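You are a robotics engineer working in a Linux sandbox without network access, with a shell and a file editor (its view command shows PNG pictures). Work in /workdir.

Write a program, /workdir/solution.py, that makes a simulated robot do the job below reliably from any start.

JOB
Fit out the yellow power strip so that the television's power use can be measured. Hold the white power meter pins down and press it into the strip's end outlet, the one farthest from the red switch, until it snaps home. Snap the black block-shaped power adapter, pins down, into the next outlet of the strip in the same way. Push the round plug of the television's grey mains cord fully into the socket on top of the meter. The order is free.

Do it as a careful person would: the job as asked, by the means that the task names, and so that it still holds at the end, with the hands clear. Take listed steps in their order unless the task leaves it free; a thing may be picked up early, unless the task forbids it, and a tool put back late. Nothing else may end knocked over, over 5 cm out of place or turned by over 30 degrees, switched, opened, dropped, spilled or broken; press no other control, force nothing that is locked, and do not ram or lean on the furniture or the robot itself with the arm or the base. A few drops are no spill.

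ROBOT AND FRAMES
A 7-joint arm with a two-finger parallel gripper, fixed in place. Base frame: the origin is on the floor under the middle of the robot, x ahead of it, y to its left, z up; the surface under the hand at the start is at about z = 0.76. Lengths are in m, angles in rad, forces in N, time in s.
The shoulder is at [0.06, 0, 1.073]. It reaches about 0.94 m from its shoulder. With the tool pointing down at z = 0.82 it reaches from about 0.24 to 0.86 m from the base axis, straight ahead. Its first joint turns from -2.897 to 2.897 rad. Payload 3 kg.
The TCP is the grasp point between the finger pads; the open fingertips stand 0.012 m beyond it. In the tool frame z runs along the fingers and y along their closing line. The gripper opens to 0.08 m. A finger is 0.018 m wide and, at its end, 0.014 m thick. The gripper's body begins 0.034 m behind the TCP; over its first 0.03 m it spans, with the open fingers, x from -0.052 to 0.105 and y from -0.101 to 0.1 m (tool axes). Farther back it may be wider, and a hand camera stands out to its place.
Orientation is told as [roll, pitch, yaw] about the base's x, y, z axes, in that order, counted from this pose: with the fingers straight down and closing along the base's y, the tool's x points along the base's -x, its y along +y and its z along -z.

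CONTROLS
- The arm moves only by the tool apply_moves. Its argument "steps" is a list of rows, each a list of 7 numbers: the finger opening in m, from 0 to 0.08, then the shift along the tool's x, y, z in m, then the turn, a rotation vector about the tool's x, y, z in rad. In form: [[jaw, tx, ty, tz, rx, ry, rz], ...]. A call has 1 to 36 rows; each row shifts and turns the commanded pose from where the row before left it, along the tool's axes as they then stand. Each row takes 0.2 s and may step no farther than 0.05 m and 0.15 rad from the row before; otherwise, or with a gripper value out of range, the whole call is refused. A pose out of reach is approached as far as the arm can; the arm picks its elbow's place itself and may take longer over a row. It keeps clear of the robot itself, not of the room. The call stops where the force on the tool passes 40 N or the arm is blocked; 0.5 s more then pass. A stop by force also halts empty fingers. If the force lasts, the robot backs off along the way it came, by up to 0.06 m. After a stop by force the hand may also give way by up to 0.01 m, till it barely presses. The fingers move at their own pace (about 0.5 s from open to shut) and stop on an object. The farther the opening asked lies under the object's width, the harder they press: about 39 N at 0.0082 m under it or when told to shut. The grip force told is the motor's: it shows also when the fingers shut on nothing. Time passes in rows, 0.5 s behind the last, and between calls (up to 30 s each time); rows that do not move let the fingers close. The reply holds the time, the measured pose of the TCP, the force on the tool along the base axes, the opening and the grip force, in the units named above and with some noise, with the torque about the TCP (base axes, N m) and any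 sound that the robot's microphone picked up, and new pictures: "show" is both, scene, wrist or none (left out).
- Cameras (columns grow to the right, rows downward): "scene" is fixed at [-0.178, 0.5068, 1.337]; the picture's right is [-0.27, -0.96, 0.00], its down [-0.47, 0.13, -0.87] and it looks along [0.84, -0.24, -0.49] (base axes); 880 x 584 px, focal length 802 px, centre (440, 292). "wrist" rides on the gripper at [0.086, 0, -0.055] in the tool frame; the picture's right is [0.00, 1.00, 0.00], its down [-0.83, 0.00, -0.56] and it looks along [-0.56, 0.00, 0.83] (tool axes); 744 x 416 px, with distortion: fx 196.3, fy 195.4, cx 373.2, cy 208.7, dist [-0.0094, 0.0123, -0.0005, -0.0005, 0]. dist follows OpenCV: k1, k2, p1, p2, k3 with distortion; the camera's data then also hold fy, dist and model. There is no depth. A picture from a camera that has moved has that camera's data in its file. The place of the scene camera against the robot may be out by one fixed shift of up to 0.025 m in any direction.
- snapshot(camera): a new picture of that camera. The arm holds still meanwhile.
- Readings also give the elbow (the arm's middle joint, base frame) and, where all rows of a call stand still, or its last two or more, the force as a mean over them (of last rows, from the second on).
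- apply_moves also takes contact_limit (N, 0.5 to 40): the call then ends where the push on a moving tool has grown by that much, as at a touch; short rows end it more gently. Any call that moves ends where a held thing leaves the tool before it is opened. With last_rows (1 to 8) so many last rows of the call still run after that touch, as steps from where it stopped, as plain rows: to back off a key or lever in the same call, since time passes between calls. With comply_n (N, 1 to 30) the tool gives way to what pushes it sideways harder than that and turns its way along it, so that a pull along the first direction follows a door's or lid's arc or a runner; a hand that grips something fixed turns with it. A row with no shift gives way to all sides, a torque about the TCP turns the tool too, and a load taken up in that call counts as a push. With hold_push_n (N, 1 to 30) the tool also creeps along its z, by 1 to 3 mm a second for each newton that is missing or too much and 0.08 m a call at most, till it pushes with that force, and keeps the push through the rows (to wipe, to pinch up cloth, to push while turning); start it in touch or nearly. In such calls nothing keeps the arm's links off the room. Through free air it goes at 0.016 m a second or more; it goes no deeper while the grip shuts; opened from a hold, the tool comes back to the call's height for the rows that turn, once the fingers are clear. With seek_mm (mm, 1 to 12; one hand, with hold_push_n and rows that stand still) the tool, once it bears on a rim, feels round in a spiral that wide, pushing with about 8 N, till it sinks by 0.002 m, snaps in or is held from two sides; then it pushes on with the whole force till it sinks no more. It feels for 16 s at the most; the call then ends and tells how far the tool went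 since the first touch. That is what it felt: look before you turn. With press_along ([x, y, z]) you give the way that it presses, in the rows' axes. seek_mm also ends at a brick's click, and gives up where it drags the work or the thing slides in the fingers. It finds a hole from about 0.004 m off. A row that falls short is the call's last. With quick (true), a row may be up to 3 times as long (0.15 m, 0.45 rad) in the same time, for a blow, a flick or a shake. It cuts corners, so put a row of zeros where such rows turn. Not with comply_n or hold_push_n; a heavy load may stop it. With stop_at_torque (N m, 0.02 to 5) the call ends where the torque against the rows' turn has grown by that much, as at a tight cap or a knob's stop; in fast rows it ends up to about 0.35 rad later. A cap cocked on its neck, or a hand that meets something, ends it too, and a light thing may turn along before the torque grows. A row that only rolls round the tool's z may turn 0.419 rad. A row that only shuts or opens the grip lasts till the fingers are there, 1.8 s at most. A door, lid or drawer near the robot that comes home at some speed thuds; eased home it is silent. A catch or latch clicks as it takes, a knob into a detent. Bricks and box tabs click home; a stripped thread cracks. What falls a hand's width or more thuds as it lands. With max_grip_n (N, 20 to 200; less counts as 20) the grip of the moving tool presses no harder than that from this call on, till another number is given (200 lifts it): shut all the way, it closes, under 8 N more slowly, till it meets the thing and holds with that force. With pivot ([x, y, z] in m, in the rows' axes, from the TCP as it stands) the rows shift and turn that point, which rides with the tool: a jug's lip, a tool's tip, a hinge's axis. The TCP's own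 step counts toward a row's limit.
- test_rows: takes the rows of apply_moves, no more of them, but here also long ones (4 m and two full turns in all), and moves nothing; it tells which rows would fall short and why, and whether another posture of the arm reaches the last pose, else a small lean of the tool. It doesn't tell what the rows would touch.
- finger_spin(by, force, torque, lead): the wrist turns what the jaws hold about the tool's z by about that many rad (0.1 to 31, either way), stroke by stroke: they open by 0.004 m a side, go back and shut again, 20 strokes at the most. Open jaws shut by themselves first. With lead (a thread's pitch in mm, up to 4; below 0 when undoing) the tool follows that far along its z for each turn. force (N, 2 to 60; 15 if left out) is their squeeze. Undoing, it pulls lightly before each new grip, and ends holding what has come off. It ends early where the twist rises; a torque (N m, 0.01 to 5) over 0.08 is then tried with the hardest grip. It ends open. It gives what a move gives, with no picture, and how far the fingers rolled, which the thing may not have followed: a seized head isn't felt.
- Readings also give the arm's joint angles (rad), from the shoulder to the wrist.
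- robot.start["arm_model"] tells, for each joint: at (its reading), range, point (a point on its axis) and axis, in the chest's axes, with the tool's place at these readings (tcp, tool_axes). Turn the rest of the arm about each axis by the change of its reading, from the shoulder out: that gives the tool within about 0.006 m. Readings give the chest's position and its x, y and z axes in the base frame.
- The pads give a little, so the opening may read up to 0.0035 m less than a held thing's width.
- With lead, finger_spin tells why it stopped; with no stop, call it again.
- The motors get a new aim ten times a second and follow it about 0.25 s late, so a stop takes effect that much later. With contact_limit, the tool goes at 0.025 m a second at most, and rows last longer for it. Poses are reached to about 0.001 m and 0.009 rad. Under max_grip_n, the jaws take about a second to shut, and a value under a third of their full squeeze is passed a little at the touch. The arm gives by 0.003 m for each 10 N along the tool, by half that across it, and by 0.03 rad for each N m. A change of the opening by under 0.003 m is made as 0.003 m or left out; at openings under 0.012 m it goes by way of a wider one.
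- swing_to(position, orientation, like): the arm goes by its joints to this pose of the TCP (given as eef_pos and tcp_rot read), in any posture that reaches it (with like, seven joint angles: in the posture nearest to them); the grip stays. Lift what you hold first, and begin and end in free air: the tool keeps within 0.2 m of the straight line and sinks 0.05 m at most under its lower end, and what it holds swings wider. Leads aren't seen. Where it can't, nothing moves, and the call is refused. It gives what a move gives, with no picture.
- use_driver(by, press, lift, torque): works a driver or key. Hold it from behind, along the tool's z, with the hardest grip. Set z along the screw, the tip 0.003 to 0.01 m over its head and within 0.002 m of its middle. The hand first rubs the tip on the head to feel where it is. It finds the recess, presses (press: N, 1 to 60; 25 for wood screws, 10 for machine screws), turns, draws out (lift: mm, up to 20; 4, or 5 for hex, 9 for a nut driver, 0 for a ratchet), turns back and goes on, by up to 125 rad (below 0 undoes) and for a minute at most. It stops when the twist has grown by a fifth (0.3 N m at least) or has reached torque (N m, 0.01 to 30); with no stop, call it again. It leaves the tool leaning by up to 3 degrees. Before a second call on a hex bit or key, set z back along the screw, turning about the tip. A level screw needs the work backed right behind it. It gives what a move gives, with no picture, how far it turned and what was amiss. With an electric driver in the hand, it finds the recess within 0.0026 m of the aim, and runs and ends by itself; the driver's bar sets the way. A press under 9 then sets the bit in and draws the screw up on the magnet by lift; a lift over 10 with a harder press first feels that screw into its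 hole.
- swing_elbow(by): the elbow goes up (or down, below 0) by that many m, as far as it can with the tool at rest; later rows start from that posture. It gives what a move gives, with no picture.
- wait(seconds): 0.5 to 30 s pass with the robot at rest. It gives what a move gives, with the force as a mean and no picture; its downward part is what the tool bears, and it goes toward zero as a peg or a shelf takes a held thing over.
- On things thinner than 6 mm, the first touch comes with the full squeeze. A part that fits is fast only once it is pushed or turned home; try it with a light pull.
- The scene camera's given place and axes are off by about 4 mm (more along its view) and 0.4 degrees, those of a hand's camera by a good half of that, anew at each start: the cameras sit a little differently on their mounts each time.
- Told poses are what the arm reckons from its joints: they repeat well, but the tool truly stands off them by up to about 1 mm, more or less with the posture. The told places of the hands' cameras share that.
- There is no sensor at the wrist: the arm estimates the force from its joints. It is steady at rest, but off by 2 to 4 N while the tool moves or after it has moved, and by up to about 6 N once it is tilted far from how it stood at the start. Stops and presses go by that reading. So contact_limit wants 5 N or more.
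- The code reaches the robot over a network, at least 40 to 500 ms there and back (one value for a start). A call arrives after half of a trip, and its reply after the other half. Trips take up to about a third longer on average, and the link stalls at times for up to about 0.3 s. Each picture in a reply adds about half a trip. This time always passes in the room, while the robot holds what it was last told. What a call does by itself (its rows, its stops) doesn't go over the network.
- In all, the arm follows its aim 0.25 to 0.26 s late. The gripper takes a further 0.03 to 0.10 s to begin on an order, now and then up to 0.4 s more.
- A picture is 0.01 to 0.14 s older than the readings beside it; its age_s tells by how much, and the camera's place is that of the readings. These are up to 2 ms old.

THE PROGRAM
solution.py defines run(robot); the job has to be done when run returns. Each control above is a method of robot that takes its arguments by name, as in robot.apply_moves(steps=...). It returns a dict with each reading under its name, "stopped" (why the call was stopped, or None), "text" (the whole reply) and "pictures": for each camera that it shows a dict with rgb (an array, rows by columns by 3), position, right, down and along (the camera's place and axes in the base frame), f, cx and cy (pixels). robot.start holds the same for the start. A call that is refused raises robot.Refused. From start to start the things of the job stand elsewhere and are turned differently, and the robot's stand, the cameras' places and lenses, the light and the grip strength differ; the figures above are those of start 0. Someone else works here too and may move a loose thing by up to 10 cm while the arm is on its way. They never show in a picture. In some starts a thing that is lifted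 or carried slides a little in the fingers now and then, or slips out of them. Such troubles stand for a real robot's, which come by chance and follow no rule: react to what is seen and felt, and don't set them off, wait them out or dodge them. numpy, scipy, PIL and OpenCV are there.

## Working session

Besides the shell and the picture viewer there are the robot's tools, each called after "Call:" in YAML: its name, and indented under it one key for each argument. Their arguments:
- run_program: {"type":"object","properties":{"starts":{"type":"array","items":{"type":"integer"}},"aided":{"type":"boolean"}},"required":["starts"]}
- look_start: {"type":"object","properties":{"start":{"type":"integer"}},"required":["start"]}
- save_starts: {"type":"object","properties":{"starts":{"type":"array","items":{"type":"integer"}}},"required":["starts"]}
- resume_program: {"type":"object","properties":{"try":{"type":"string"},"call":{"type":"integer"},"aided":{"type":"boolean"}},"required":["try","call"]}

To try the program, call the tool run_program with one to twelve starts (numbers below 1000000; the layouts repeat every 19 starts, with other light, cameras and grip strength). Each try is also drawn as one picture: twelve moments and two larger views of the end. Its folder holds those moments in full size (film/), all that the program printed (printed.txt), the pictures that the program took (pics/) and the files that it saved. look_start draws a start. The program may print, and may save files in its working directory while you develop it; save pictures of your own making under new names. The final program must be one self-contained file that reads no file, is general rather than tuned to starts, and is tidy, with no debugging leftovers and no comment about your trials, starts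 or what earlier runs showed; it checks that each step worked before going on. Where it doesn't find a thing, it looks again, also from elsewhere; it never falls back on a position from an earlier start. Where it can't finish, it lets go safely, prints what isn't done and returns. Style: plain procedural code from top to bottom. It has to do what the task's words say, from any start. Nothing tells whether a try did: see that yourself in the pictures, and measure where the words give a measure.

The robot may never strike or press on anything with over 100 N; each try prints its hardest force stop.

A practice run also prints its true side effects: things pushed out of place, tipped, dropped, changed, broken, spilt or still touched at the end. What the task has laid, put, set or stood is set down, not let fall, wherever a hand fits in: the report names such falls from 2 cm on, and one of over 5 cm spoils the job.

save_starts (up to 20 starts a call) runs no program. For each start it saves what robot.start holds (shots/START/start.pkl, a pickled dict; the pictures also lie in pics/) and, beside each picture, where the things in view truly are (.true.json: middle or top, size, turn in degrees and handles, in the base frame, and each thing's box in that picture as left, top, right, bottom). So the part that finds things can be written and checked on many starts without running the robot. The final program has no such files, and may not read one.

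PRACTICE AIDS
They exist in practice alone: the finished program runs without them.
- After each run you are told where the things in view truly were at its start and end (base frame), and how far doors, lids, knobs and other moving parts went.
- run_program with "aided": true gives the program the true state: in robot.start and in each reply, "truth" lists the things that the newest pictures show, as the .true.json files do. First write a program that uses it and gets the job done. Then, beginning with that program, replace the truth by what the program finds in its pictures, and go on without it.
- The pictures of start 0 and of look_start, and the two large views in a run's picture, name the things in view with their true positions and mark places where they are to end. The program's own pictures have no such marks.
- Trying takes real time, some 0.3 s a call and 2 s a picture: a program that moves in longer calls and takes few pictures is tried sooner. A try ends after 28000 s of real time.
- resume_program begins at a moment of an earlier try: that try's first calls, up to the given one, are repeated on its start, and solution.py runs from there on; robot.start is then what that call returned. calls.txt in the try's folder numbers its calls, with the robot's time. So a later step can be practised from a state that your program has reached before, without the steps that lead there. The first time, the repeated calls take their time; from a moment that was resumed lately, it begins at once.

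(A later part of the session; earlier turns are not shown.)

```bash
cd /workdir; cat src/f_grasp.py
```

```text
# ---------------------------------------------------------------- grasping

def bounds(thing):
    points = np.vstack(thing.parts)
    return points.min(axis=0), points.max(axis=0)


def inside(points, thing, margin):
    """Which points, given in a thing's frame, lie within a margin of the box round it."""
    low, high = bounds(thing)
    return np.all((points > low - margin) & (points < high + margin), axis=-1)


def finger_points(opening):
    """Points that fill the fingers, in the tool's frame."""
    finger = np.array([(x, opening / 2 + y + max(0, -0.4 * z), z) for x in (-0.01, 0, 0.01)
                       for y in (0, 0.007, 0.014) for z in np.linspace(-0.03, 0.012, 7)])
    return np.vstack([finger, finger * [1, -1, 1]])


def collides(points, thing):
    """Whether one of the points lies in the strip or what is plugged in, leaving out the given thing."""
    return any(inside(place(inv(state.places[other.name]), points), other, 0.003).any()
               for other in (STRIP, *state.home) if other is not thing)


def cells(points):
    """The columns and rows of the height map under these points."""
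    counts = np.round((points[:, :2] - state.ground[0, 0, :2]) / GRAIN)
    return np.clip(counts, 0, len(state.ground) - 1).astype(np.int32)


def survey(thing):
    """Map how high things stand round a thing and its socket: as high as no view shows free air.

    The thing itself is left out unless it is None, and so are cords once they have barred every way to it.
    """
    state.ground = grid(shift(*state.places[(thing or PLUG).name][:2, 3], state.table), 0.5, GRAIN)
    seen, known = np.zeros((2, *state.ground.shape[:2]), np.float32)
    for height in np.arange(GRAIN, CEILING + GRAIN / 2, GRAIN):
        room = np.max([sample(view.room, project(view, state.ground + [0, 0, height])) for view in state.views], axis=0)
        seen[room < CEILING - height + GRAIN / 2] = height
    seen = np.minimum(seen, rank_filter(seen, -2, size=3))
    if state.barred:
        seen = cv2.morphologyEx(seen, cv2.MORPH_OPEN, np.ones((7, 7)))
    for other in filter(None, (STRIP, *state.home, thing)):
        shape = place(state.places[other.name], np.vstack(other.parts + other.feet))
        under = cv2.fillConvexPoly(np.zeros(seen.shape, np.uint8), cv2.convexHull(cells(shape)), 1)
        top = np.float32(shape[:, 2].max() - state.table)
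        if other is not STRIP:
            cord = (other is PLUG) & (seen > top)
            seen[(cv2.dilate(under, np.ones((3, 3))) > 0) & ~cord] = 0
        if other is not thing:
            known = np.maximum(known, under * top)
    state.skyline = np.maximum(seen, known)


def depths(points, skyline):
    """How far each point lies under the top of what stands on the table there."""
    return state.table + skyline[tuple(cells(points).T[::-1])] - points[:, 2]


def crowding(points, thing):
    """How many of the points may meet something as they come down; infinite if they surely do."""
    if points[:, 2].min() < state.table + (0.0015 if thing is PLUG else 0.004) or collides(points, thing):
        return np.inf
    return np.count_nonzero(depths(points, state.skyline) > 0)


def over(tool, distance):
    """The tool pose from which the fingers slide down along a thing's sides to this one."""
    up = np.array([0, 0, 1]) - tool[2, 1] * tool[:3, 1]
    return frame(distance * up / norm(up)) @ tool


def hand_crowding(tool, opening, thing):
    """The crowding of the open hand as it is lowered to this pose."""
    return crowding(place(tool, np.vstack([BODY, finger_points(opening)])), thing)


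def can_reach(tool, rise=0.07):
    return posture(tool) is not None and posture(over(tool, rise)) is not None


def grip(tool, width, cost=0):
    """A way to hold a thing: the tool's pose in the thing's frame, the width between the pads, and a cost."""
    return SimpleNamespace(tool=tool, width=width, opening=min(width + 0.024, OPEN), cost=cost)


def neck_grips(pose):
    """Grips on the plug's neck: along it, or with the fingertips across it if it lies too flat for that."""
    grips = [grip(tool_at(NECK, yaw, lean), NECK_WIDTH, 5 * abs(lean))
             for yaw in range(0, 360, 10) for lean in (0, -10, 10, -20, 20, -30, 30, -45, 45)]
    for yaw, lean, cost in ((180, 22, 500), (180, 12, 550), (0, -40, 600)) if tilt_of(pose) > 70 else ():
        tool = tool_at(place(pose, NECK), heading(pose[:3, 2]) + yaw, lean)
        too_low = state.table + 0.002 - place(tool, finger_points(NECK_WIDTH))[:, 2].min()
        grips.append(grip(inv(pose) @ tool @ shift(z=min(too_low / tool[2, 2], 0)), NECK_WIDTH, cost))
    return grips


def pressing_grips(thing, pose):
    """The grips in which a thing can be pressed into a socket; the deeper ones hold it more safely."""
    if thing is PLUG:
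        return neck_grips(pose)
    if thing is ADAPTER:
        middle, sides = (0, -0.002), ((90, 0.048, 0), (-90, 0.048, 30), (0, 0.064, 60), (180, 0.064, 60))
    else:
        middle, sides = (-0.004, 0), ((180, 0.06, 0), (0, 0.06, 100))
    return [grip(tool_at((*middle, height), yaw, lean), width, cost + extra) for yaw, width, cost in sides
            for height, lean, extra in ((0.019, 0, 0), (0.028, 0, 40), (0.028, -18, 80), (0.028, 18, 80))]


def turning_grips(thing):
    """Grips from all round a thing that keep off the meter's keys."""
    if thing is PLUG:
        return [grip(tool_at(point, yaw, lean), width, cost)
                for point, width, cost in (((0, 0, 0.005), 0.036, 0), (NECK, NECK_WIDTH, 300))
                for yaw in range(0, 360, 15) for lean in range(-110, 115, 10)]
    low, high = bounds(thing)
    if thing is ADAPTER:
        sides = ((0, None, 0.048), (1, None, 0.064))
    else:
        sides = ((1, None, 0.06), (2, low[0] + 0.009, 0.039), (2, -0.015, 0.044))
    grips = []
    for (axis, x, width), (depth, cost), angle, sign in product(sides, ((0.014, 0), (0.006, 80)), range(32), (1, -1)):
        back, across = np.roll(turn("x", 11.25 * angle)[:3, 1], axis), sign * np.eye(3)[axis]
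        inner = (high - low) / 2 - depth
        point = (low + high) / 2 + np.clip(0.08 * back, -inner, inner)
        tool = frame((x or point[0], *point[1:]), np.transpose([np.cross(back, across), across, -back]))
        fingers = place(tool, finger_points(width))
        on_keys = thing is METER and np.all((fingers > METER_KEYS[0]) & (fingers < METER_KEYS[1]), axis=1).any()
        if not on_keys and not inside(place(tool, BODY), thing, 0.003).any():
            grips.append(grip(tool, width, cost))
    return grips


def grip_cost(thing, pose, way):
    """How awkward it is to hold the thing in this way where it has this pose."""
    tool = pose @ way.tool
    lean = tilt_of(tool @ DOWN)
    crowd = hand_crowding(tool, way.opening, thing) if lean < 60 else np.inf
    tried = sum(norm(tool[:3, 3] - other[:3, 3]) < 0.015 and abs(tool[:3, 1] @ other[:3, 1]) > 0.96
                for other in state.blocked)
    if crowd > 70 or tried > 1:
        return np.inf
    hidden = min(crowding(place(tool, LINE_OF_SIGHT), thing), 20) if thing is PLUG else 0
    return way.cost + 5 * (crowd + hidden) + crowd ** 2 / 4 + lean ** 2 / 40 + 200 * abs(tool[2, 1]) + 500 * tried


def suits_socket(thing, socket, way):
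    """Whether the hand can bring the thing to its socket when it holds it in this way."""
    tool = socket @ way.tool
    stations = [shift(0.004, 0.004) @ tool] + [frame(stand_off(tool)) @ tool] * (thing is PLUG)
    return np.isfinite(hand_crowding(tool, way.opening, thing)) and all(can_reach(at, 0.035) for at in stations)


def stand_off(tool):
    """The shift that brings the camera to where it sees past the plug in the fingers."""
    return -0.024 * level(tool[:3, 0])


def usable_grips(thing, pose, grips):
    """Those of the grips, with their costs, that the hand can take where the thing lies; the best first."""
    costs = [grip_cost(thing, pose, way) for way in grips]
    for index in np.argsort(costs):
        if np.isfinite(costs[index]) and can_reach(pose @ grips[index].tool, 0.2):
            yield grips[index], costs[index]


def wrist_turn(start, goal):
    """How far the wrist has to turn between two tool poses."""
    first, last = (wrap(lean_and_yaw(tool)[1] - heading(tool[:3, 3]) - 45) for tool in (start, goal))
    return abs(last - first)


def stands_at(thing, pose, view):
    """Whether a view shows the thing at this pose."""
    def doubts(other):
        return step_between(pose, other)[2:] / [0.001, 0.03, 0.03, 0.05]

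    if state.load is not None:
        held = cover(view, [place(view.tool @ state.load.held, part) for part in state.load.thing.parts])
        view = SimpleNamespace(**vars(view))
        view.clear = view.clear & (1 - cv2.dilate(held, np.ones((7, 7))))
    seen, share = fit([view], thing, pose, (8, 6, 4, 3, 2), doubts)
    print("unmoved", round(share, 2), np.round(step_between(pose, seen) * 1000))
    moved = norm(place(seen, thing.anchor) - place(pose, thing.anchor))
    return share > (0.2 if thing is PLUG else 0.4) and moved < 0.006


def check_unmoved(thing, pose, view):
    if not stands_at(thing, pose, view):
        raise Trouble(f"the {thing.name} is no longer where it was")


def take(thing, pose, way):
    """Grasp a thing where it lies."""
    tool = pose @ way.tool
    print("take", thing.name, "yaw", np.round(lean_and_yaw(tool)[1]), "lean", round(tilt_of(tool @ DOWN)), "theta", round(tilt_of(way.tool @ DOWN)), "crowd", hand_crowding(tool, way.opening, thing))
    state.jaw = way.opening
    travel(over(tool, 0.07))
    check_unmoved(thing, pose, look())
    state.blocked.append(tool)
    if not move(tool, within=0.0012, contact_limit=10) and gap(hand(), tool)[0] > 0.002:
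        raise Trouble(f"the hand met something on its way to the {thing.name}")
    check_unmoved(thing, pose, look())
    miss = step_between(hand(), tool)
    set_jaw(SHUT)
    state.load = SimpleNamespace(thing=thing, held=shift(miss[0], 0, miss[2]) @ inv(way.tool), way=way, taken=pose,
                                 yaw=lean_and_yaw(tool)[1])
    check_held()
    state.blocked, state.barred = [], False


def check_held():
    load = state.load
    if abs(state.reply["opening"] - load.way.width) > 0.0035:
        note(load.thing, hand() @ load.held)
        raise Trouble(f"the {load.thing.name} is not between the fingers")


def carry(pose, **options):
    """Move the hand so that the thing in it goes straight to this pose."""
    arrived = move(pose @ inv(state.load.held), stride=0.01, twist=0.07, contact_limit=12, **options)
    check_held()
    if not arrived:
        raise Trouble(f"the {state.load.thing.name} could not be carried on")


def turning_aside(way):
    """The way with its turn made at the end that is away from the strip, which the plug's cord would sweep along."""
    start, line = way[0][:3, 3], (way[-1] - way[0])[:3, 3]
    gone = np.minimum(np.arange(len(way)) * CARRY_STRIDE / (norm(line) + 1e-9), 1)
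    gone = 1 - gone[::-1] if by_strip(start + line) else gone
    return [frame(start + part * line, step[:3, :3]) for part, step in zip(gone, way)]


def route(pose):
    """Tool poses that take the held thing to a pose, round or a finger's width over whatever is in the way, so that
    it cannot fall far; and for each, whether the thing would brush the strip if it slid down in the fingers."""
    load, patch = state.load, np.ones((3, 3))
    without_cords = cv2.morphologyEx(state.skyline, cv2.MORPH_OPEN, patch)
    skyline = cv2.dilate(state.skyline if load.thing is METER else without_cords, patch)
    cord = [CORD_ARCH] * (load.thing is PLUG)
    shape = place(load.held, np.vstack([lattice(*bounds(load.thing)), *load.thing.feet, *cord]))
    whole = np.vstack([shape, finger_points(load.way.width), BODY])
    straight, options = way_between(hand(), pose @ inv(load.held), CARRY_STRIDE, 0.07), []
    straight = turning_aside(straight) if load.thing is PLUG else straight
    for end in place(straight[0], whole), place(straight[-1], whole):
        underside = np.ones_like(skyline)
        np.minimum.at(underside, tuple(cells(end).T[::-1]), np.maximum(end[:, 2] - state.table, 0))
        skyline = np.minimum(skyline, cv2.erode(underside, patch))
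    aside = np.cross([0, 0, 1], (straight[-1] - straight[0])[:3, 3])
    arch = np.sin([np.pi * gap(straight[0], step)[0] / (gap(straight[0], straight[-1])[0] + 1e-9) for step in straight])
    for bow in (0, 0.15, -0.15, 0.3, -0.3):
        way = [frame(bow * part * aside) @ step for part, step in zip(arch, straight)]
        rises = maximum_filter1d([depths(place(step, whole), skyline).max() + 0.01 for step in way], 3)
        options.append((rises.mean() + 0.03 * abs(bow), [shift(z=rise) @ step for rise, step in zip(rises, way)]))
    stops = min(options, key=lambda option: option[0])[1]
    return stops, [collides(place(shift(z=-0.025) @ stop, shape), load.thing) for stop in stops]


def transport(pose):
    """Carry the held thing to a pose in legs, and look after each how it is held; give those views."""
    load, first, views, stalls = state.load, state.load.held, [], 0
    while len(views) < 25 and stalls < 3:
        stops, risky = route(pose)
        leg = [hand(), *stops[:1 + np.count_nonzero(np.cumsum(np.where(risky[1:], 5, 1)) <= 10)]]
        print("transport", [int(1000 * lowest(state.load.thing, stop @ state.load.held)) for stop in leg])
        steps = []
        for start, goal in zip(leg, leg[1:]):
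            count = int(gap(start, goal)[0] / 0.015) + 1
            steps += [step_between(start, goal) / count] * count
        smooth = send(steps, contact_limit=12)
        check_held()
        views.append(look())
        if not measure_held(views[-1]) and load.thing is not PLUG:
            raise Trouble(f"the {load.thing.name} cannot be made out in the fingers")
        if gap(load.held, first)[1] > 15 and (load.thing is not PLUG or posture(pose @ inv(load.held)) is None):
            raise Trouble(f"the {load.thing.name} has swung in the fingers")
        if smooth and leg[-1] is stops[-1]:
            carry(pose)
            return views
        stalls += not smooth or gap(hand(), leg[-1])[1] > 4
    raise Trouble(f"the {load.thing.name} met something on its way")


def measure_held(view):
    """Find how the thing sits in the fingers, where it may have slid or swung; tell whether it could be made out."""
    load, before = state.load, state.load.held
    across, roll = inv(before)[:3, 1], 0.05 if load.thing is PLUG else 0.01

    def fitted(start, play, reaches):
        def doubts(pose):
            held = inv(view.tool) @ pose
            return [*(place(before, inv(held)[:3, 3]) / play), *((held[:3, :3] @ across)[[0, 2]] / roll)]

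        return fit([view], load.thing, view.tool @ start, reaches, doubts)

    if load.thing is PLUG:
        tight, loose = (0.0003, 0.0004, 0.0003), (0.0003, 0.0004, 0.1)
    else:
        tight, loose = (0.001, 0.0004, 0.001), (0.01, 0.0004, 0.1)
    pose, share = fitted(before, tight, (12, 8, 6, 4, 3, 2, 2))
    unchanged = fitted(before, tight, (3, 2, 2))
    if load.thing is PLUG and unchanged[1] > share - 0.15:
        pose, share = unchanged
    if share < (0.85 if load.thing is PLUG else 0.7):
        swings = [turn("y", angle) for angle in (-40, -24, -10, 0, 10, 24, 40)]
        starts = [swing @ shift(z=slide) @ before for slide in np.arange(0, 0.035, 0.008) for swing in swings]
        if load.thing is not PLUG:
            starts += [shift(z=slide) @ swing @ before for slide in np.arange(0.016, 0.06, 0.008) for swing in swings]
        slid = max((fitted(start, loose, (10, 8, 6, 5, 4, 3, 2, 2)) for start in starts), key=lambda entry: entry[1])
        if slid[1] > max(share + (0.1 if load.thing is PLUG else 0.3), 0.6):
            pose, share = slid
    print("held", round(share, 2), np.round(step_between(inv(before), inv(pose) @ view.tool) * [1e3, 1e3, 1e3, 57.3, 57.3, 57.3], 1))
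    if share > 0.35:
        load.held = inv(view.tool) @ pose
    return share > (0.2 if load.thing is PLUG else 0.35)


def rise_freely():
    """Lift the hand bit by bit; tell whether it got clear without a cord tugging at it."""
    for _ in range(5):
        move(over(hand(), 0.022), within=0.01)
        rest(2)
        print("rise", state.reply["force"])
        if state.reply["force"][2] < -4:
            return False
    return True


def let_go():
    """Open the fingers and lift the hand clear; if the plug's cord has wound round it, turn it back first."""
    load, pose = state.load, hand() @ state.load.held
    set_jaw(load.way.opening)
    note(load.thing, pose)
    state.load, low = None, over(hand(), 0.025)
    if load.thing is not PLUG:
        move(over(hand(), 0.07), stride=0.02, within=0.01)
    elif not rise_freely():
        move(low, within=0.01)
        move(tool_at(place(pose, NECK) + [0, 0, 0.035], load.yaw), within=0.01, contact_limit=10)
        rise_freely()


def downward():
    """The direction of the held thing's pins, in the tool's axes."""
    return -state.load.held[:3, 2]


def bear(force):
    """Bring the push along the held thing's pins to about this force."""
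    for _ in range(4):
        rest(1)
        excess = -np.dot(state.reply["force"], hand()[:3, :3] @ downward()) - force
        if abs(excess) < 6 or (force == 0 and excess < 0):
            return
        send([np.r_[-downward() * excess * 0.0003, 0, 0, 0]])


def free_spot(near, room):
    """A place on the bare table, in easy reach and close to the given point, with room round it."""
    space = cv2.distanceTransform(np.uint8(cv2.medianBlur(state.skyline, 3) < 0.012), cv2.DIST_L2, 5) * GRAIN
    cost = (norm(state.ground[..., :2] - near[:2], axis=2) + 6 * np.maximum(room - space, 0)
            + 3 * np.maximum(abs(norm(state.ground[..., :2], axis=2) - 0.6) - 0.1, 0))
    return state.ground.reshape(-1, 3)[cost.argmin()]


def spot_for(thing, pose):
    """Where to set down a thing that had this pose; the adapter goes toward its socket, to keep its cord slack."""
    middle, socket = place(pose, thing.anchor), state.places[STRIP.name] @ thing.seat
    return free_spot((middle + socket[:3, 3]) / 2, 0.06) if thing is ADAPTER else free_spot(middle, 0.12)


def set_down(pose, push=5):
    """Lower the held thing until it bears on what is under this pose."""
    transport(shift(z=0.01) @ pose)
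    move(shift(z=-0.012) @ pose @ inv(state.load.held), stride=0.002, contact_limit=push)


def sweep(thing, pose, tips):
    """Lead the shut fingertips through these points to push a thing; tell whether there is room to do so."""
    for yaw in (0, 180):
        stroke = [tool_at(tip + [0, 0, 0.012], heading(tips[-1] - tips[0]) + yaw) for tip in tips]
        if all(can_reach(tool) and hand_crowding(tool, SHUT, thing) < 70 for tool in stroke):
            state.jaw = SHUT
            travel(over(stroke[0], 0.07))
            check_unmoved(thing, pose, look())
            if not move(stroke[0], within=0.0015, contact_limit=8):
                raise Trouble(f"the fingers met something on their way to the {thing.name}")
            send([step_between(a, b) for a, b in zip(stroke, stroke[1:])], contact_limit=12)
            move(over(hand(), 0.07), within=0.01)
            return True
    return False


def tip_up(pose):
    """Roll the meter, which lies on its side or leans to it, back onto its pins; tell whether there is room."""
    side, ahead, hull = np.sign(pose[2, 1]), -level(pose[:3, 2]), np.vstack(METER.parts + METER.feet)
    rolled, arc = pose, []
    for _ in range(int(np.degrees(np.arctan2(abs(pose[2, 1]), pose[2, 2])) / 6)):
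        arc.append(place(rolled, (-0.012, 0.023 * side, 0.043)) - 0.009 * ahead)
        pivot = hull[place(rolled @ turn("x", -6 * side), hull)[:, 2].argmin()]
        rolled = rolled @ frame(pivot) @ turn("x", -6 * side) @ frame(-pivot)
    landing = place(frame(0.015 * ahead) @ rolled, lattice(*bounds(METER)))
    print("tip up", round(tilt_of(pose)), collides(landing, METER))
    return not collides(landing, METER) and sweep(METER, pose, [arc[0] - 0.015 * ahead, *arc])


def shove(thing, pose):
    """Push a thing toward a spot that has more room round it; tell whether the fingers can get behind it."""
    middle = place(pose, (-0.01 if thing is METER else 0, 0, thing.anchor[2]))
    body, spot = place(pose, lattice(*bounds(thing), 0.005)), free_spot(middle, 0.1)
    for veer in (0, 45, -45, 90, -90):
        ahead = turn("z", heading(spot - middle) + veer)[:3, 0]
        lane = body[abs(np.cross(body - middle, ahead)[:, 2]) < 0.016]
        under_top = max(lane[:, 2].max() - 0.012, state.table + PLATE_HEIGHT + 0.004)
        height = middle[2] - 0.004 if thing is PLUG else under_top
        behind = ((lane[lane[:, 2] > height - 0.005] - middle) @ ahead).min(initial=0) - 0.016
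        tips = [np.r_[(middle + (behind + along) * ahead)[:2], height] for along in np.arange(0, 0.05, 0.008)]
        print("shove", veer, round(heading(ahead)))
        if not collides(middle[None] + 0.035 * ahead, thing) and sweep(thing, pose, tips):
            return True
    return False


def stage_cost(thing, pose, goal, steps_left, socket):
    """How far from ready a thing would be if it were set down in the goal pose."""
    if thing is PLUG:
        return 500 * steps_left + 2 * gap(pose, goal)[1]
    if steps_left < 0.5:
        crowd = hand_crowding(goal @ pressing_grips(thing, goal)[0].tool, OPEN, thing)
        facing = crowd / 10 - goal[:3, 0] @ socket[:3, 0]
    else:
        righted = place(frame(-0.05 * level(goal[:3, 2])) @ goal, lattice(*bounds(thing)))
        facing = goal[:3, 2] @ level(goal[:3, 3]) + 6 * collides(righted, thing)
    pull = (thing is ADAPTER) * norm(place(goal, CORD_STUB[0]) - place(socket, CORD_STUB[0]))
    return 500 * steps_left + 50 * facing + 2500 * pull


def turn_over(thing, pose, socket):
    """Set a thing that lies awkwardly down again where there is room, a step nearer to standing on its pins."""
    spot = spot_for(thing, pose)
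    if thing is PLUG:
        pose = frame(pose[:3, 3]) @ turn("z", heading(pose[:3, 2])) @ turn("y", tilt_of(pose))
    goals = [(steps_left, resting(thing, spot, turn("z", heading(pose[:3, 0]) + yaw) @ turn(axis, angle)))
             for steps_left, axis, angles in thing.stages for angle in angles for yaw in range(0, 360, 30)]
    goals = [(stage_cost(thing, pose, goal, steps_left, socket), goal) for steps_left, goal in goals]
    options = []
    for (way, cost), (worth, goal) in product(islice(usable_grips(thing, pose, turning_grips(thing)), 50), goals):
        effort = grip_cost(thing, goal, way) + wrist_turn(pose @ way.tool, goal @ way.tool) / 3
        options.append((cost + worth + effort, way, goal))
    for cost, way, goal in sorted(options, key=lambda option: option[0]):
        if np.isfinite(cost) and can_reach(goal @ way.tool):
            print("turn over", round(cost), round(tilt_of(pose)), "->", round(tilt_of(goal)), np.round(spot, 3), "lean", round(tilt_of(goal @ way.tool @ DOWN)))
            take(thing, pose, way)
            set_down(goal)
            let_go()
            return
    if not shove(thing, pose):
        state.barred = True
        raise Trouble(f"there is no way to take hold of the {thing.name}")
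```

```bash
cd /workdir; cat src/f_plug.py src/g_insert.py src/h_main.py
```

```text
# ---------------------------------------------------------------- the plug's twist

def side_viewpoints(pose):
    """Tool poses on different sides of the plug, as low as there is room, from which its pins show; the best first."""
    survey(None)
    skyline, whole = cv2.dilate(state.skyline, np.ones((5, 5))), np.vstack([BODY, finger_points(OPEN)])
    pins, view, options = place(pose, (0, 0, -PIN_LENGTH / 2)), state.views[-1], []
    distances, leans, asides = (0.09, 0.12, 0.16, 0.2), (25, 45), (-60, -40, 0, 40, 60)
    for side, distance, lean, aside in product(range(0, 360, 15), distances, leans, asides):
        tool = tool_at((0, 0, 0), side + 180 + aside, lean)
        tool = frame(pins + place(turn("z", side), (distance, 0, 0.35 * distance)) - place(tool, CAMERA)) @ tool
        tool = shift(z=max(depths(place(tool, whole), skyline).max() + 0.012, 0)) @ tool
        camera, seen = place(tool, CAMERA), place(view.tool @ inv(tool), lattice(pins - 0.02, pins + 0.02, 0.05))
        if sample(view.clear, project(view, seen)[None]).all() and not collides(np.linspace(camera, pins), PLUG):
            eye, depth = place(inv(pose), camera), place(inv(view.told), seen)[:, 2].mean()
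            options.append((min(1 - 0.8 * eye[2] / norm(eye[:2]), 1) * norm(eye[:2]) / norm(eye) / depth, side, tool))
    sides = []
    for shown, side, tool in sorted(options, key=lambda option: -option[0]):
        if shown > 1.5 and all(abs(wrap(side - other)) > 35 for other in sides) and can_reach(tool):
            sides.append(side)
            yield tool


def look_low(tool):
    travel(over(tool, 0.07))
    if not move(tool, contact_limit=8):
        raise Trouble("the hand met something on its way down")
    view = look()
    move(over(tool, 0.07), within=0.01)
    return view


def find_twist(pose):
    """The plug's pose, turned about its axis to where its pins are; None if they cannot be made out."""
    views, twists, tools = list(state.views)[-6:], np.arange(-180, 180, 2), side_viewpoints(pose)
    views += map(look_low, islice(tools, 2))
    while True:
        pose, share = fit(views, PLUG, pose, (4, 3, 2, 2))
        evidence = gaussian_filter1d(sum(pin_evidence(view, PLUG, pose, twists) for view in views), 3, mode="wrap")
        best = twists[evidence.argmax()]
        lead = evidence.max() - evidence[abs(wrap(twists - best)) > 25].max()
        tool = next(tools, None)
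        if lead > 1.5 or tool is None:
            break
        views.append(look_low(tool))
    print("twist", len(views) - 6, round(share, 2), round(evidence.max(), 2), round(lead, 2), "yaw", round(heading((pose @ turn("z", best))[:3, 0])))
    note(PLUG, pose @ turn("z", best))
    return pose @ turn("z", best) if share > 0.4 and lead > 0.2 else None


def upright(tool):
    """The tool pose without its lean."""
    return tool_at(tool[:3, 3], lean_and_yaw(tool)[1])


def stand_cost(stand, socket):
    """How awkward it is to stand the held plug up in this pose, swing the hand upright and go on to the socket."""
    tool = stand @ inv(state.load.held)
    joints = [posture(tool), posture(over(tool, 0.03)), posture(upright(tool))]
    if any(angles is None for angles in joints):
        return np.inf
    effort = norm(joints[0] - state.reply["joint angles"]) + norm(joints[0] - joints[2])
    crowd = crowding(place(tool, np.vstack([BODY, WRIST])), PLUG)
    return 5 * crowd + 30 * effort + 10 * tilt_of(stand) + wrist_turn(tool, socket @ inv(state.load.held))


def ready_for(socket, most_lean):
    """Whether the hand can bring the plug to the socket as it holds it now, leaning no more than this."""
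    way = grip(inv(state.load.held), NECK_WIDTH)
    return tilt_of(way.tool @ DOWN) < most_lean and suits_socket(PLUG, socket, way)


def swing_upright(socket):
    """Press the held plug onto the table, and swing the hand about its neck toward the vertical."""
    load, neck = state.load, place(state.load.held, NECK)
    pose = hand() @ load.held
    stand = shift(*place(pose, (0, 0, -PIN_LENGTH))) @ turn("z", lean_and_yaw(pose @ DOWN)[1]) @ shift(z=PIN_LENGTH)
    for tool in way_between(hand(), upright(hand()), twist=0.25)[1:]:
        bear(25)
        over_pins = np.r_[place(stand, NECK)[:2], place(hand(), neck)[2]]
        move(frame(over_pins - place(tool, neck)) @ tool, twist=0.06, within=0.01)
        load.held = frame(neck - place(inv(hand()) @ stand, NECK)) @ inv(hand()) @ stand
        print("stood", state.reply["force"], round(tilt_of(hand() @ DOWN)), _truth("television plug")["tilt"])
        if ready_for(socket, 25):
            break
    load.taken, load.way.tool = stand, inv(load.held)
    carry(shift(z=0.02) @ stand)
    measure_held(look())


def straighten(socket):
    """If the hand leans too much for the socket, stand the plug on its pins and swing the hand upright over it."""
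    spot = free_spot(place(state.load.taken, PLUG.anchor), 0.06)
    for _ in range(4):
        if ready_for(socket, 55):
            return
        facing = turn("z", heading(state.load.held[2, :3]))
        stand = min((resting(PLUG, spot, turn("z", yaw) @ facing @ turn("y", tilt) @ inv(facing))
                     for yaw in range(0, 360, 15) for tilt in (0, 7, 14)), key=lambda stand: stand_cost(stand, socket))
        print("stand", stand_cost(stand, socket), np.round(spot, 3), lean_and_yaw(stand @ inv(state.load.held)), tilt_of(stand))
        if np.isinf(stand_cost(stand, socket)):
            break
        set_down(stand)
        swing_upright(socket)
    raise Trouble("the plug cannot be straightened in the fingers")


# ---------------------------------------------------------------- plugging in

def height_over(socket):
    """How far the held thing's face stands over the socket's plate."""
    return (inv(socket) @ hand() @ state.load.held)[2, 3]


def lower(distance, limit):
    """Go along the pins until the push has grown by the limit."""
    count = int(distance / 0.002) + 1
    send([np.r_[downward() * distance / count, 0, 0, 0]] * count, contact_limit=limit)


def rock():
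    """Push on the held thing and rock it on its face until it snaps, in case it is cocked in the slots."""
    held, last = state.load.held, np.eye(4)
    angles = (4, 7) if state.load.thing is PLUG else (2, 3)
    for angle, side in [(0, 0), *product(angles, range(0, 360, 60)), (0, 0)]:
        tipped = held @ turn("z", side) @ turn("y", angle) @ turn("z", -side) @ inv(held)
        smooth = send([step_between(last, tipped) / 4] * 4, hold_push_n=25, press_along=downward().tolist())
        print("rock", angle, side, has_snapped(), state.reply["force"])
        check_held()
        if has_snapped() or not smooth:
            break
        last = tipped
    bear(0)


def press_home(socket):
    """Push on the held thing until it snaps or the push is as hard as it may be; tell whether its pins went in."""
    start = height_over(socket)
    for give in (0.016, 0.02):
        lower(max(height_over(socket), 0) + give, 32)
        rest(2)
        print("press", 32 if give < 0.02 else 35, "snap" * has_snapped(), round(height_over(socket) * 1000, 1), state.reply["force"])
        bear(0)
        if has_snapped():
            return True
        check_held()
        if height_over(socket) < -0.005:
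            break
    sunk = start - height_over(socket)
    measure_held(look())
    if np.isinf(depth_in(socket, hand() @ state.load.held)):
        return False
    rock()
    return has_snapped() or sunk > 0.002


def feel_in(socket):
    """Lower the held thing onto the socket and feel for the slots; tell whether the pins went in."""
    carry(socket @ shift(z=PIN_LENGTH + 0.004), within=0.0006)
    lower(0.011, 6)
    entered = max(height_over(socket), PIN_LENGTH) - 0.004
    print("touch", round(height_over(socket) * 1000, 1))
    if height_over(socket) > entered:
        rest(3, hold_push_n=12, seek_mm=4, press_along=downward().tolist())
        print("seek", np.round(step_between(socket, hand() @ state.load.held) * [1e3, 1e3, 1e3, 57.3, 57.3, 57.3], 1), str(state.reply["stopped"])[17:60])
    check_held()
    if height_over(socket) < entered and norm(step_between(socket, hand() @ state.load.held)[:2]) > 0.005:
        measure_held(look())
    return height_over(socket) < entered


def sight_socket(views, socket):
    """The socket's pose by the newest view that shows its slots, as long as the last view bears that out."""
    thing = state.load.thing
    base, outlets = (METER, SOCKETS[3:]) if thing is PLUG else (STRIP, SOCKETS[:3])
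    for index, (view, reach) in enumerate(product(views[:-5:-1], (0.012, 0.045))):
        seen = measure_sockets([view], socket, [inv(thing.seat) @ outlet for outlet in outlets], reach)
        if seen is not None and (index == 0 or stands_at(base, seen @ inv(thing.seat), views[-1])):
            print("socket", index, np.round(step_between(socket, seen) * [1e3, 1e3, 1e3, 57.3, 57.3, 57.3], 1))
            return seen
    check_unmoved(base, socket @ inv(thing.seat), views[-1])
    return socket


def approach(socket):
    """Carry the held thing to just over the socket, following that if it has been moved; give the socket's pose."""
    load = state.load
    for _ in range(3):
        aside = stand_off(socket @ inv(load.held)) * (load.thing is PLUG)
        expected, socket = socket, sight_socket(transport(frame(aside) @ socket @ shift(z=PIN_LENGTH + 0.012)), socket)
        note(STRIP, socket @ inv(load.thing.seat))
        if gap(expected, socket)[0] < 0.012:
            return socket
    raise Trouble("the socket does not stay in its place")


def insert(socket):
    """Carry the held thing to the socket and press it in.

    The round plug may have twisted in the fingers, most likely the way that feeling round for the slots turns it.
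    """
    load = state.load
    for twist in np.diff((0, 8, 0, 20, -4, 32) if load.thing is PLUG else (0, 0, 0), prepend=0):
        socket = approach(socket)
        if not measure_held(look()):
            raise Trouble(f"the {load.thing.name} cannot be made out in the fingers")
        load.held = load.held @ turn("z", twist)
        carry(socket @ shift(z=PIN_LENGTH + 0.01))
        if feel_in(socket) and press_home(socket):
            return
        bear(0)
        carry(shift(z=0.012) @ hand() @ load.held)
    raise Trouble(f"the pins of the {load.thing.name} do not find the slots")


# ---------------------------------------------------------------- the job

def return_pose():
    """Where to put the held thing back: as it lay if the hand can do that, else with the hand as it was then."""
    load = state.load
    pose, tool = load.taken, load.taken @ inv(load.held)
    if not can_reach(tool) or np.isinf(crowding(place(tool, BODY), load.thing)):
        pose = pose @ load.way.tool @ load.held
        pose = shift(z=lowest(load.thing, load.taken) - lowest(load.thing, pose)) @ pose
    if load.thing is ADAPTER:
        pose = shift(*(spot_for(ADAPTER, load.taken) - place(pose, ADAPTER.anchor))[:2]) @ pose
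    return pose


def put_back():
    """After a mishap, set down whatever is still in the fingers and lift the hand clear."""
    load = state.load
    if load is not None and state.reply["opening"] > 0.004:
        try:
            bear(0)
            if gap(hand() @ load.held, load.taken)[0] > 0.008:
                set_down(return_pose())
        except Trouble as trouble:
            print(f"While putting it back: {trouble}.")
        if state.reply["opening"] > 0.004:
            move(shift(z=-0.12) @ hand(), stride=0.005, contact_limit=5)
            let_go()
    state.load = None
    if load is not None:
        set_jaw(load.way.opening)
    move(over(hand(), 0.07), stride=0.02, within=0.01)


def choose_grip(thing, pose, socket):
    """The best grip that suits both where the thing lies and its socket, or None."""
    options = []
    for way, cost in islice(usable_grips(thing, pose, pressing_grips(thing, pose)), 40):
        cost += wrist_turn(pose @ way.tool, socket @ way.tool) / 3
        if suits_socket(thing, socket, way):
            options.append((cost, way))
        elif thing is PLUG and suits_socket(thing, socket, grip(upright(way.tool), way.width)):
            options.append((cost + 300, way))
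    return min(options, key=lambda option: option[0])[1] if options else None


def choose_plug_grip(pose, socket):
    """The plug's pose with its twist, and the best grip for it; the grip is None if it has to be moved first."""
    depth, twisted = depth_in(socket, pose), None
    if np.isfinite(depth):
        twisted = socket @ shift(z=depth)
    elif any(usable_grips(PLUG, pose, neck_grips(pose))):
        twisted = find_twist(pose)
        survey(PLUG)
    for swivel in (ELBOW_UP, ELBOW_ASIDE):
        state.swivel = swivel
        way = None if twisted is None else choose_grip(PLUG, twisted, socket)
        if way is not None:
            return twisted, way
    return pose, None


def check_seated(thing):
    """Look whether a thing is home now, and whether those before it still are."""
    strip = state.places[STRIP.name]
    views = look_round(place(strip @ thing.seat, thing.anchor))
    for other in list(state.home):
        pose, share = fit(views, other, strip @ other.seat)
        print("still", other.name, round(share, 2), round(1000 * (pose - strip @ other.seat)[2, 3], 1))
        if share > 0.7 and pose[2, 3] > (strip @ other.seat)[2, 3] + SEATED:
            state.home.remove(other)
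    pose = seen_in_socket(views, thing, strip @ thing.seat)
    if has_snapped() and pose is not None and depth_in(strip @ thing.seat, pose) < SEATED:
        state.home.append(thing)


def advance(thing):
    """Take a thing from wherever it is a step on toward its socket."""
    state.views.clear()
    state.task = thing.name
    state.jaw, state.swivel, state.headroom = OPEN, ELBOW_UP, 0.25 if METER in state.home else 0.2
    socket = find(STRIP) @ thing.seat
    pose = find(thing)
    depth = depth_in(socket, pose)
    if has_snapped() and depth < SEATED:
        state.home.append(thing)
        return
    state.snapped.discard(thing.name)
    look_wide(place(pose, thing.anchor))
    survey(thing)
    pose, way = choose_plug_grip(pose, socket) if thing is PLUG else (pose, choose_grip(thing, pose, socket))
    tried, state.remedy = state.remedy, None
    crowded = way and thing is not PLUG and np.isinf(depth) and hand_crowding(pose @ way.tool, way.opening, thing) > 8
    if way is None or crowded and tried is not turn_over:
        leans = thing is METER and abs(pose[2, 1]) > 0.4 and pose[2, 2] > (0.3 if tried is tip_up else -0.3)
        state.remedy = tip_up if leans and tip_up(pose) else turn_over
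        if state.remedy is turn_over:
            turn_over(thing, pose, socket)
        return
    take(thing, pose, way)
    if np.isfinite(depth):
        press_home(socket)
    else:
        if thing is PLUG:
            straighten(socket)
        insert(socket)
    let_go()
    check_seated(thing)


def plug_in(thing):
    """Get one thing home, starting afresh after each mishap."""
    for _ in range(5):
        try:
            advance(thing)
        except (Trouble, state.robot.Refused) as trouble:
            print(f"Starting afresh: {trouble}.")
            put_back()
        if thing in state.home:
            note(STRIP, state.places[STRIP.name])
            return


def run(robot):
    begin(robot)
    for _ in range(3):
        for thing in THINGS:
            if thing not in state.home and (thing is not PLUG or METER in state.home):
                plug_in(thing)
    with suppress(OutOfReach):
        move(drawn_in(raised(hand(), 0.3)), within=0.01)
    for thing in THINGS:
        print(f"The {thing.name} is {'' if thing in state.home else 'NOT '}plugged in.")
```

```bash
cd /workdir; cat src/e_find.py
```

```text
# ---------------------------------------------------------------- finding

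def lowest(thing, pose):
    """The height of the thing's lowest point above the table."""
    return place(pose, np.vstack(thing.parts + thing.feet))[:, 2].min() - state.table


def resting(thing, spot, attitude, floor=0.0):
    """The pose of a thing that rests at this spot, on the table or on something as high as the floor."""
    pose = frame(spot) @ attitude @ inv(frame(thing.anchor))
    return shift(z=floor - lowest(thing, pose)) @ pose


def best_fit(views, thing, spot, floor=0.0):
    """Fit the thing at a spot, starting from every way in which it may lie; give its pose and share."""
    def doubts(pose):
        return [(lowest(thing, pose) - floor) / (0.001 if len(views) == 1 else 0.008)]

    guesses = [fit(views, thing, resting(thing, spot, turn("z", yaw) @ attitude, floor), (12, 8, 5), doubts)
               for attitude in thing.rests for yaw in range(0, 360, thing.yaw_step)]
    guesses.sort(key=lambda guess: -guess[1])
    return max((fit(views, thing, pose @ shift(x=slide), doubts=doubts) for pose, _ in guesses[:4]
                for slide in (0, -0.012, 0.012, -0.025, 0.025)), key=lambda guess: guess[1])


def spots(views, thing, middle, half):
    """Places level with the middle where the views show a patch of the thing's colour and size; nearest first."""
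    grain = 0.002
    points = grid(frame(middle), half, grain)
    seen = sum(sample(view.clear, project(view, points)) for view in views)
    marked = sum(sample(thing.mark(view) * view.clear, project(view, points)) for view in views)
    patches = cv2.morphologyEx(np.uint8((marked == seen) & (seen > 0)), cv2.MORPH_CLOSE, np.ones((3, 3)))
    girth = cv2.GaussianBlur(cv2.distanceTransform(patches, cv2.DIST_L2, 5), (0, 0), 1) * grain
    peaks = (girth == cv2.dilate(girth, np.ones((21, 21)))) & (girth > thing.girth[0]) & (girth < thing.girth[1])
    found = []
    for row, column in np.argwhere(peaks):
        spot, ring = points[row, column], int(2.2 * girth[row, column] / grain)
        around = patches[max(row - ring, 0):row + ring + 1, max(column - ring, 0):column + ring + 1]
        if 0.3 < norm(spot[:2]) < 0.95 and around.mean() < 0.65:
            found.append(spot)
    return sorted(found, key=lambda spot: norm(spot - middle))


def sightings(view, thing):
    """Poses that the thing may have in an overview, the likeliest first."""
    below = [*view.told[:2, 3], state.table + 0.03]
    found = [best_fit([view], thing, spot) for spot in spots([view], thing, below, 0.5)]
    return [pose for pose, share in sorted(found, key=lambda entry: -entry[1]) if share > 0.45]


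def viewpoint(spot, yaw, lean=0.0, height=0.11):
    """A tool pose over a spot, with a yaw that is counted from the arm's own direction."""
    return drawn_in(tool_at(spot + [0, 0, height], heading(spot) + yaw, lean))


def look_round(spot):
    return [look(viewpoint(spot, yaw, height=0.125)) for yaw in (160, 40, -80)]


def look_wide(spot):
    """Look toward a spot from farther out, to see what stands round it."""
    for yaw in (-20, 100, 195):
        back = spot - 0.08 * turn("z", heading(spot) + yaw)[:3, 0]
        look(viewpoint(back, yaw, height=state.table + state.headroom - spot[2]))


def slots_in(views, guess, sockets, reach, turns):
    """For each socket of a thing that a view shows: the view, the slots in the thing's frame, and their pixels."""
    seen = [(view, place(socket, PINS), find_slots(view, guess @ socket, reach, turns))
            for view in views for socket in sockets]
    return [entry for entry in seen if entry[2] is not None]


def calibrate(views, strip):
    """Find the strip, the table's height and how the camera sits, from the outlets' slots."""
    seen = slots_in(views, strip, SOCKETS[:2], 0.016, (0,))
    if len({id(view) for view, _, _ in seen}) < 4:
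        return None

    def placed(values):
        return strip @ nudge([*values[6:9], 0, 0, values[9]])

    def misses(values):
        state.mount = nudge(values[:6])
        return np.concatenate([(project(view, place(placed(values), slots)) - pixels).ravel()
                               for view, slots, pixels in seen] + [values[:6] / 0.02])

    values = least_squares(misses, np.zeros(10), x_scale=0.01, loss="soft_l1", f_scale=0.3).x
    if misses(values).std() > 0.45:
        state.mount = np.eye(4)
        return None
    state.table, state.calibrated = placed(values)[2, 3] - PLATE_HEIGHT, True
    return placed(values)


def measure_sockets(views, guess, sockets, reach=0.012):
    """Correct the place and yaw of a thing by the slots of its sockets; None if none is seen."""
    seen = slots_in(views, guess, sockets, reach, (0, -8, 8))
    if not seen:
        return None

    def placed(values):
        return guess @ nudge([values[0], values[1], 0, 0, 0, values[2]])

    answer = least_squares(lambda values: np.concatenate(
        [(project(view, place(placed(values), slots)) - pixels).ravel() for view, slots, pixels in seen]),
        np.zeros(3), x_scale=0.01, loss="soft_l1", f_scale=0.5)
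    return placed(answer.x) if np.median(abs(answer.fun)) < 1 else None


def like_poses(thing, pose):
    """The poses in which a box-shaped thing has nearly the same silhouette."""
    quarter = 90 if thing is ADAPTER else 180
    middle = frame(thing.anchor)
    return [pose @ middle @ turn("z", end) @ turn("y", side) @ inv(middle)
            for end in (0, 180) for side in range(0, 360, quarter)]


def stub_darkness(views, pose):
    """How much darker than its surroundings the place of the adapter's cord stub is."""
    darkness = []
    for view in views:
        free = view.clear & (1 - cv2.dilate(cover(view, [place(pose, ADAPTER.parts[0])]), np.ones((3, 3))))
        stub = cover(view, [place(pose, CORD_STUB)])
        around = cv2.dilate(stub, np.ones((11, 11))) & (1 - cv2.dilate(stub, np.ones((5, 5)))) & free
        if (stub & free).sum() > 8 and around.any():
            darkness.append(1 - view.bright[stub & free > 0].mean() / np.median(view.bright[around > 0]))
    return np.mean(darkness) if darkness else 0.0


def right_way_round(views, thing, pose):
    """Tell by pins, slots and cord which of the like poses the adapter or the meter has; None if none fits."""
    def signs(pose):
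        pins = [pin_evidence(view, thing, pose)[0] for view in views]
        worth = sum(evidence - 0.4 for evidence in pins if evidence)
        if thing is ADAPTER:
            return worth + 2 * stub_darkness(views, pose)
        facing = [view for view in views if (inv(pose @ METER_SOCKET) @ view.told)[2, 3] > 0.03]
        return worth + sum(find_slots(view, pose @ METER_SOCKET, 0.004) is not None for view in facing)

    print("signs", np.round(sorted(map(signs, like_poses(thing, pose)))[::-1][:3], 2))
    pose = max(like_poses(thing, pose), key=signs)
    return fit(views, thing, pose, (4, 3, 2))[0] if signs(pose) > 0.25 else None


def inspect_strip(pose):
    """Look at the strip from close by; give its exact pose, or None if it is not there."""
    pose = shift(*pose[:2, 3], state.table + PLATE_HEIGHT) @ turn("z", heading(pose[:3, 0]))
    stations = (-0.12, 170, -20), (-0.06, 100, 0), (-0.12, 30, -15), (-0.02, 10, 20), (-0.06, -80, 0)
    views = [look(viewpoint(place(pose, (along, 0, 0)), yaw, lean, 0.16 if METER in state.home else 0.1))
             for along, yaw, lean in stations]
    return measure_sockets(views, pose, SOCKETS, 0.016) if state.calibrated else calibrate(views, pose)


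def depth_in(socket, pose):
    """How far a thing's face stands over a socket that its pins are in; infinite if they are not."""
    offset = step_between(socket, pose)
    print("depth", np.round(offset * [1e3, 1e3, 1e3, 57.3, 57.3, 57.3], 1))
    entered = norm(offset[:2]) < 0.015 and -0.005 < offset[2] < PIN_LENGTH - 0.004 and tilt_of(pose) < 12
    return offset[2] if entered else np.inf


def seen_in_socket(views, thing, guess):
    """The pose of a thing whose pins the views show in its socket, or None.

    The plug's cord may hide much of its outline; then it counts that it has snapped and covers the slots.
    """
    socket, (pose, share) = state.places[STRIP.name] @ thing.seat, fit(views, thing, guess)
    print("in socket", thing.name, round(share, 2))
    covered = thing is PLUG and share > 0.2 and not slots_in(views, socket, SOCKETS[:1], 0.012, (0,))
    if covered and share < 0.65 and has_snapped() and np.isfinite(depth_in(socket, guess)):
        return socket
    return pose if np.isfinite(depth_in(socket, pose)) and share > (0.3 if covered else 0.5) else None


def by_strip(point):
    """Whether a point lies over the strip or close beside it."""
    return inside(place(inv(state.places[STRIP.name]), point) * [1, 1, 0], STRIP, 0.07)


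def make_out(views, thing, guess):
    """The pose and share of the thing that the views show near a guess, on the table or on top of the others."""
    def worth(entry):
        ceiling = 0.1 if by_strip(place(entry[0], thing.anchor)) else 0.03
        return entry[1] * (-0.01 < lowest(thing, entry[0]) < ceiling)

    best, spot = fit(views, thing, guess), place(guess, thing.anchor)
    for floor in (0, PLATE_HEIGHT, PLATE_HEIGHT + METER_SOCKET[2, 3]):
        middle = np.r_[spot[:2], state.table + floor + 0.025]
        for near in spots(views, thing, middle, 0.16)[:2] or [middle]:
            if worth(best) < 0.75 and (floor == 0 or by_strip(near)):
                best = max(best, best_fit(views, thing, near, floor), key=worth)
    return best[0], worth(best)


def inspect(thing, pose):
    """Look round the place of a pose from close by; give the thing's exact pose, or None if it is not there."""
    if thing is STRIP:
        return inspect_strip(pose)
    for _ in range(2):
        spot = place(pose, thing.anchor)
        views = look_round(spot)
        seated = seen_in_socket(views, thing, pose)
        if seated is not None:
            return seated
        pose, share = make_out(views, thing, pose)
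        print("inspect", thing.name, round(share, 2), np.round(place(pose, thing.anchor), 3), round(tilt_of(pose)), round(lowest(thing, pose), 3))
        if share < 0.45 or norm(place(pose, thing.anchor)[:2] - spot[:2]) < 0.04:
            break
    if share < 0.64:
        return None
    return pose if thing is PLUG else right_way_round(views, thing, pose)


def guesses_for(thing):
    """Where the thing was last known to be, and then what one overview after another shows."""
    if thing.name in state.places:
        yield state.places[thing.name]
    near = state.places.get(thing.name, state.places.get(STRIP.name, hand()))[:3, 3]
    for swing, radius in ((0, 0.52), (-20, 0.45), (15, 0.66), (-45, 0.6), (45, 0.45)):
        azimuth = heading(near) + swing
        lookout = tool_at(place(turn("z", azimuth), (radius, 0, state.table + 0.32)), azimuth + 180, -25)
        yield from sightings(look(drawn_in(lookout)), thing)[:2]


def note(thing, pose):
    """Keep a thing's pose in mind; what is plugged into the strip goes with the strip."""
    state.places[thing.name] = pose
    for seated in state.home:
        state.places[seated.name] = state.places[STRIP.name] @ seated.seat


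def find(thing):
    for guess in guesses_for(thing):
        try:
            pose = inspect(thing, guess)
        except OutOfReach:
            continue
        if pose is not None:
            note(thing, pose)
            return pose
    raise Trouble(f"the {thing.name} was not found")
```

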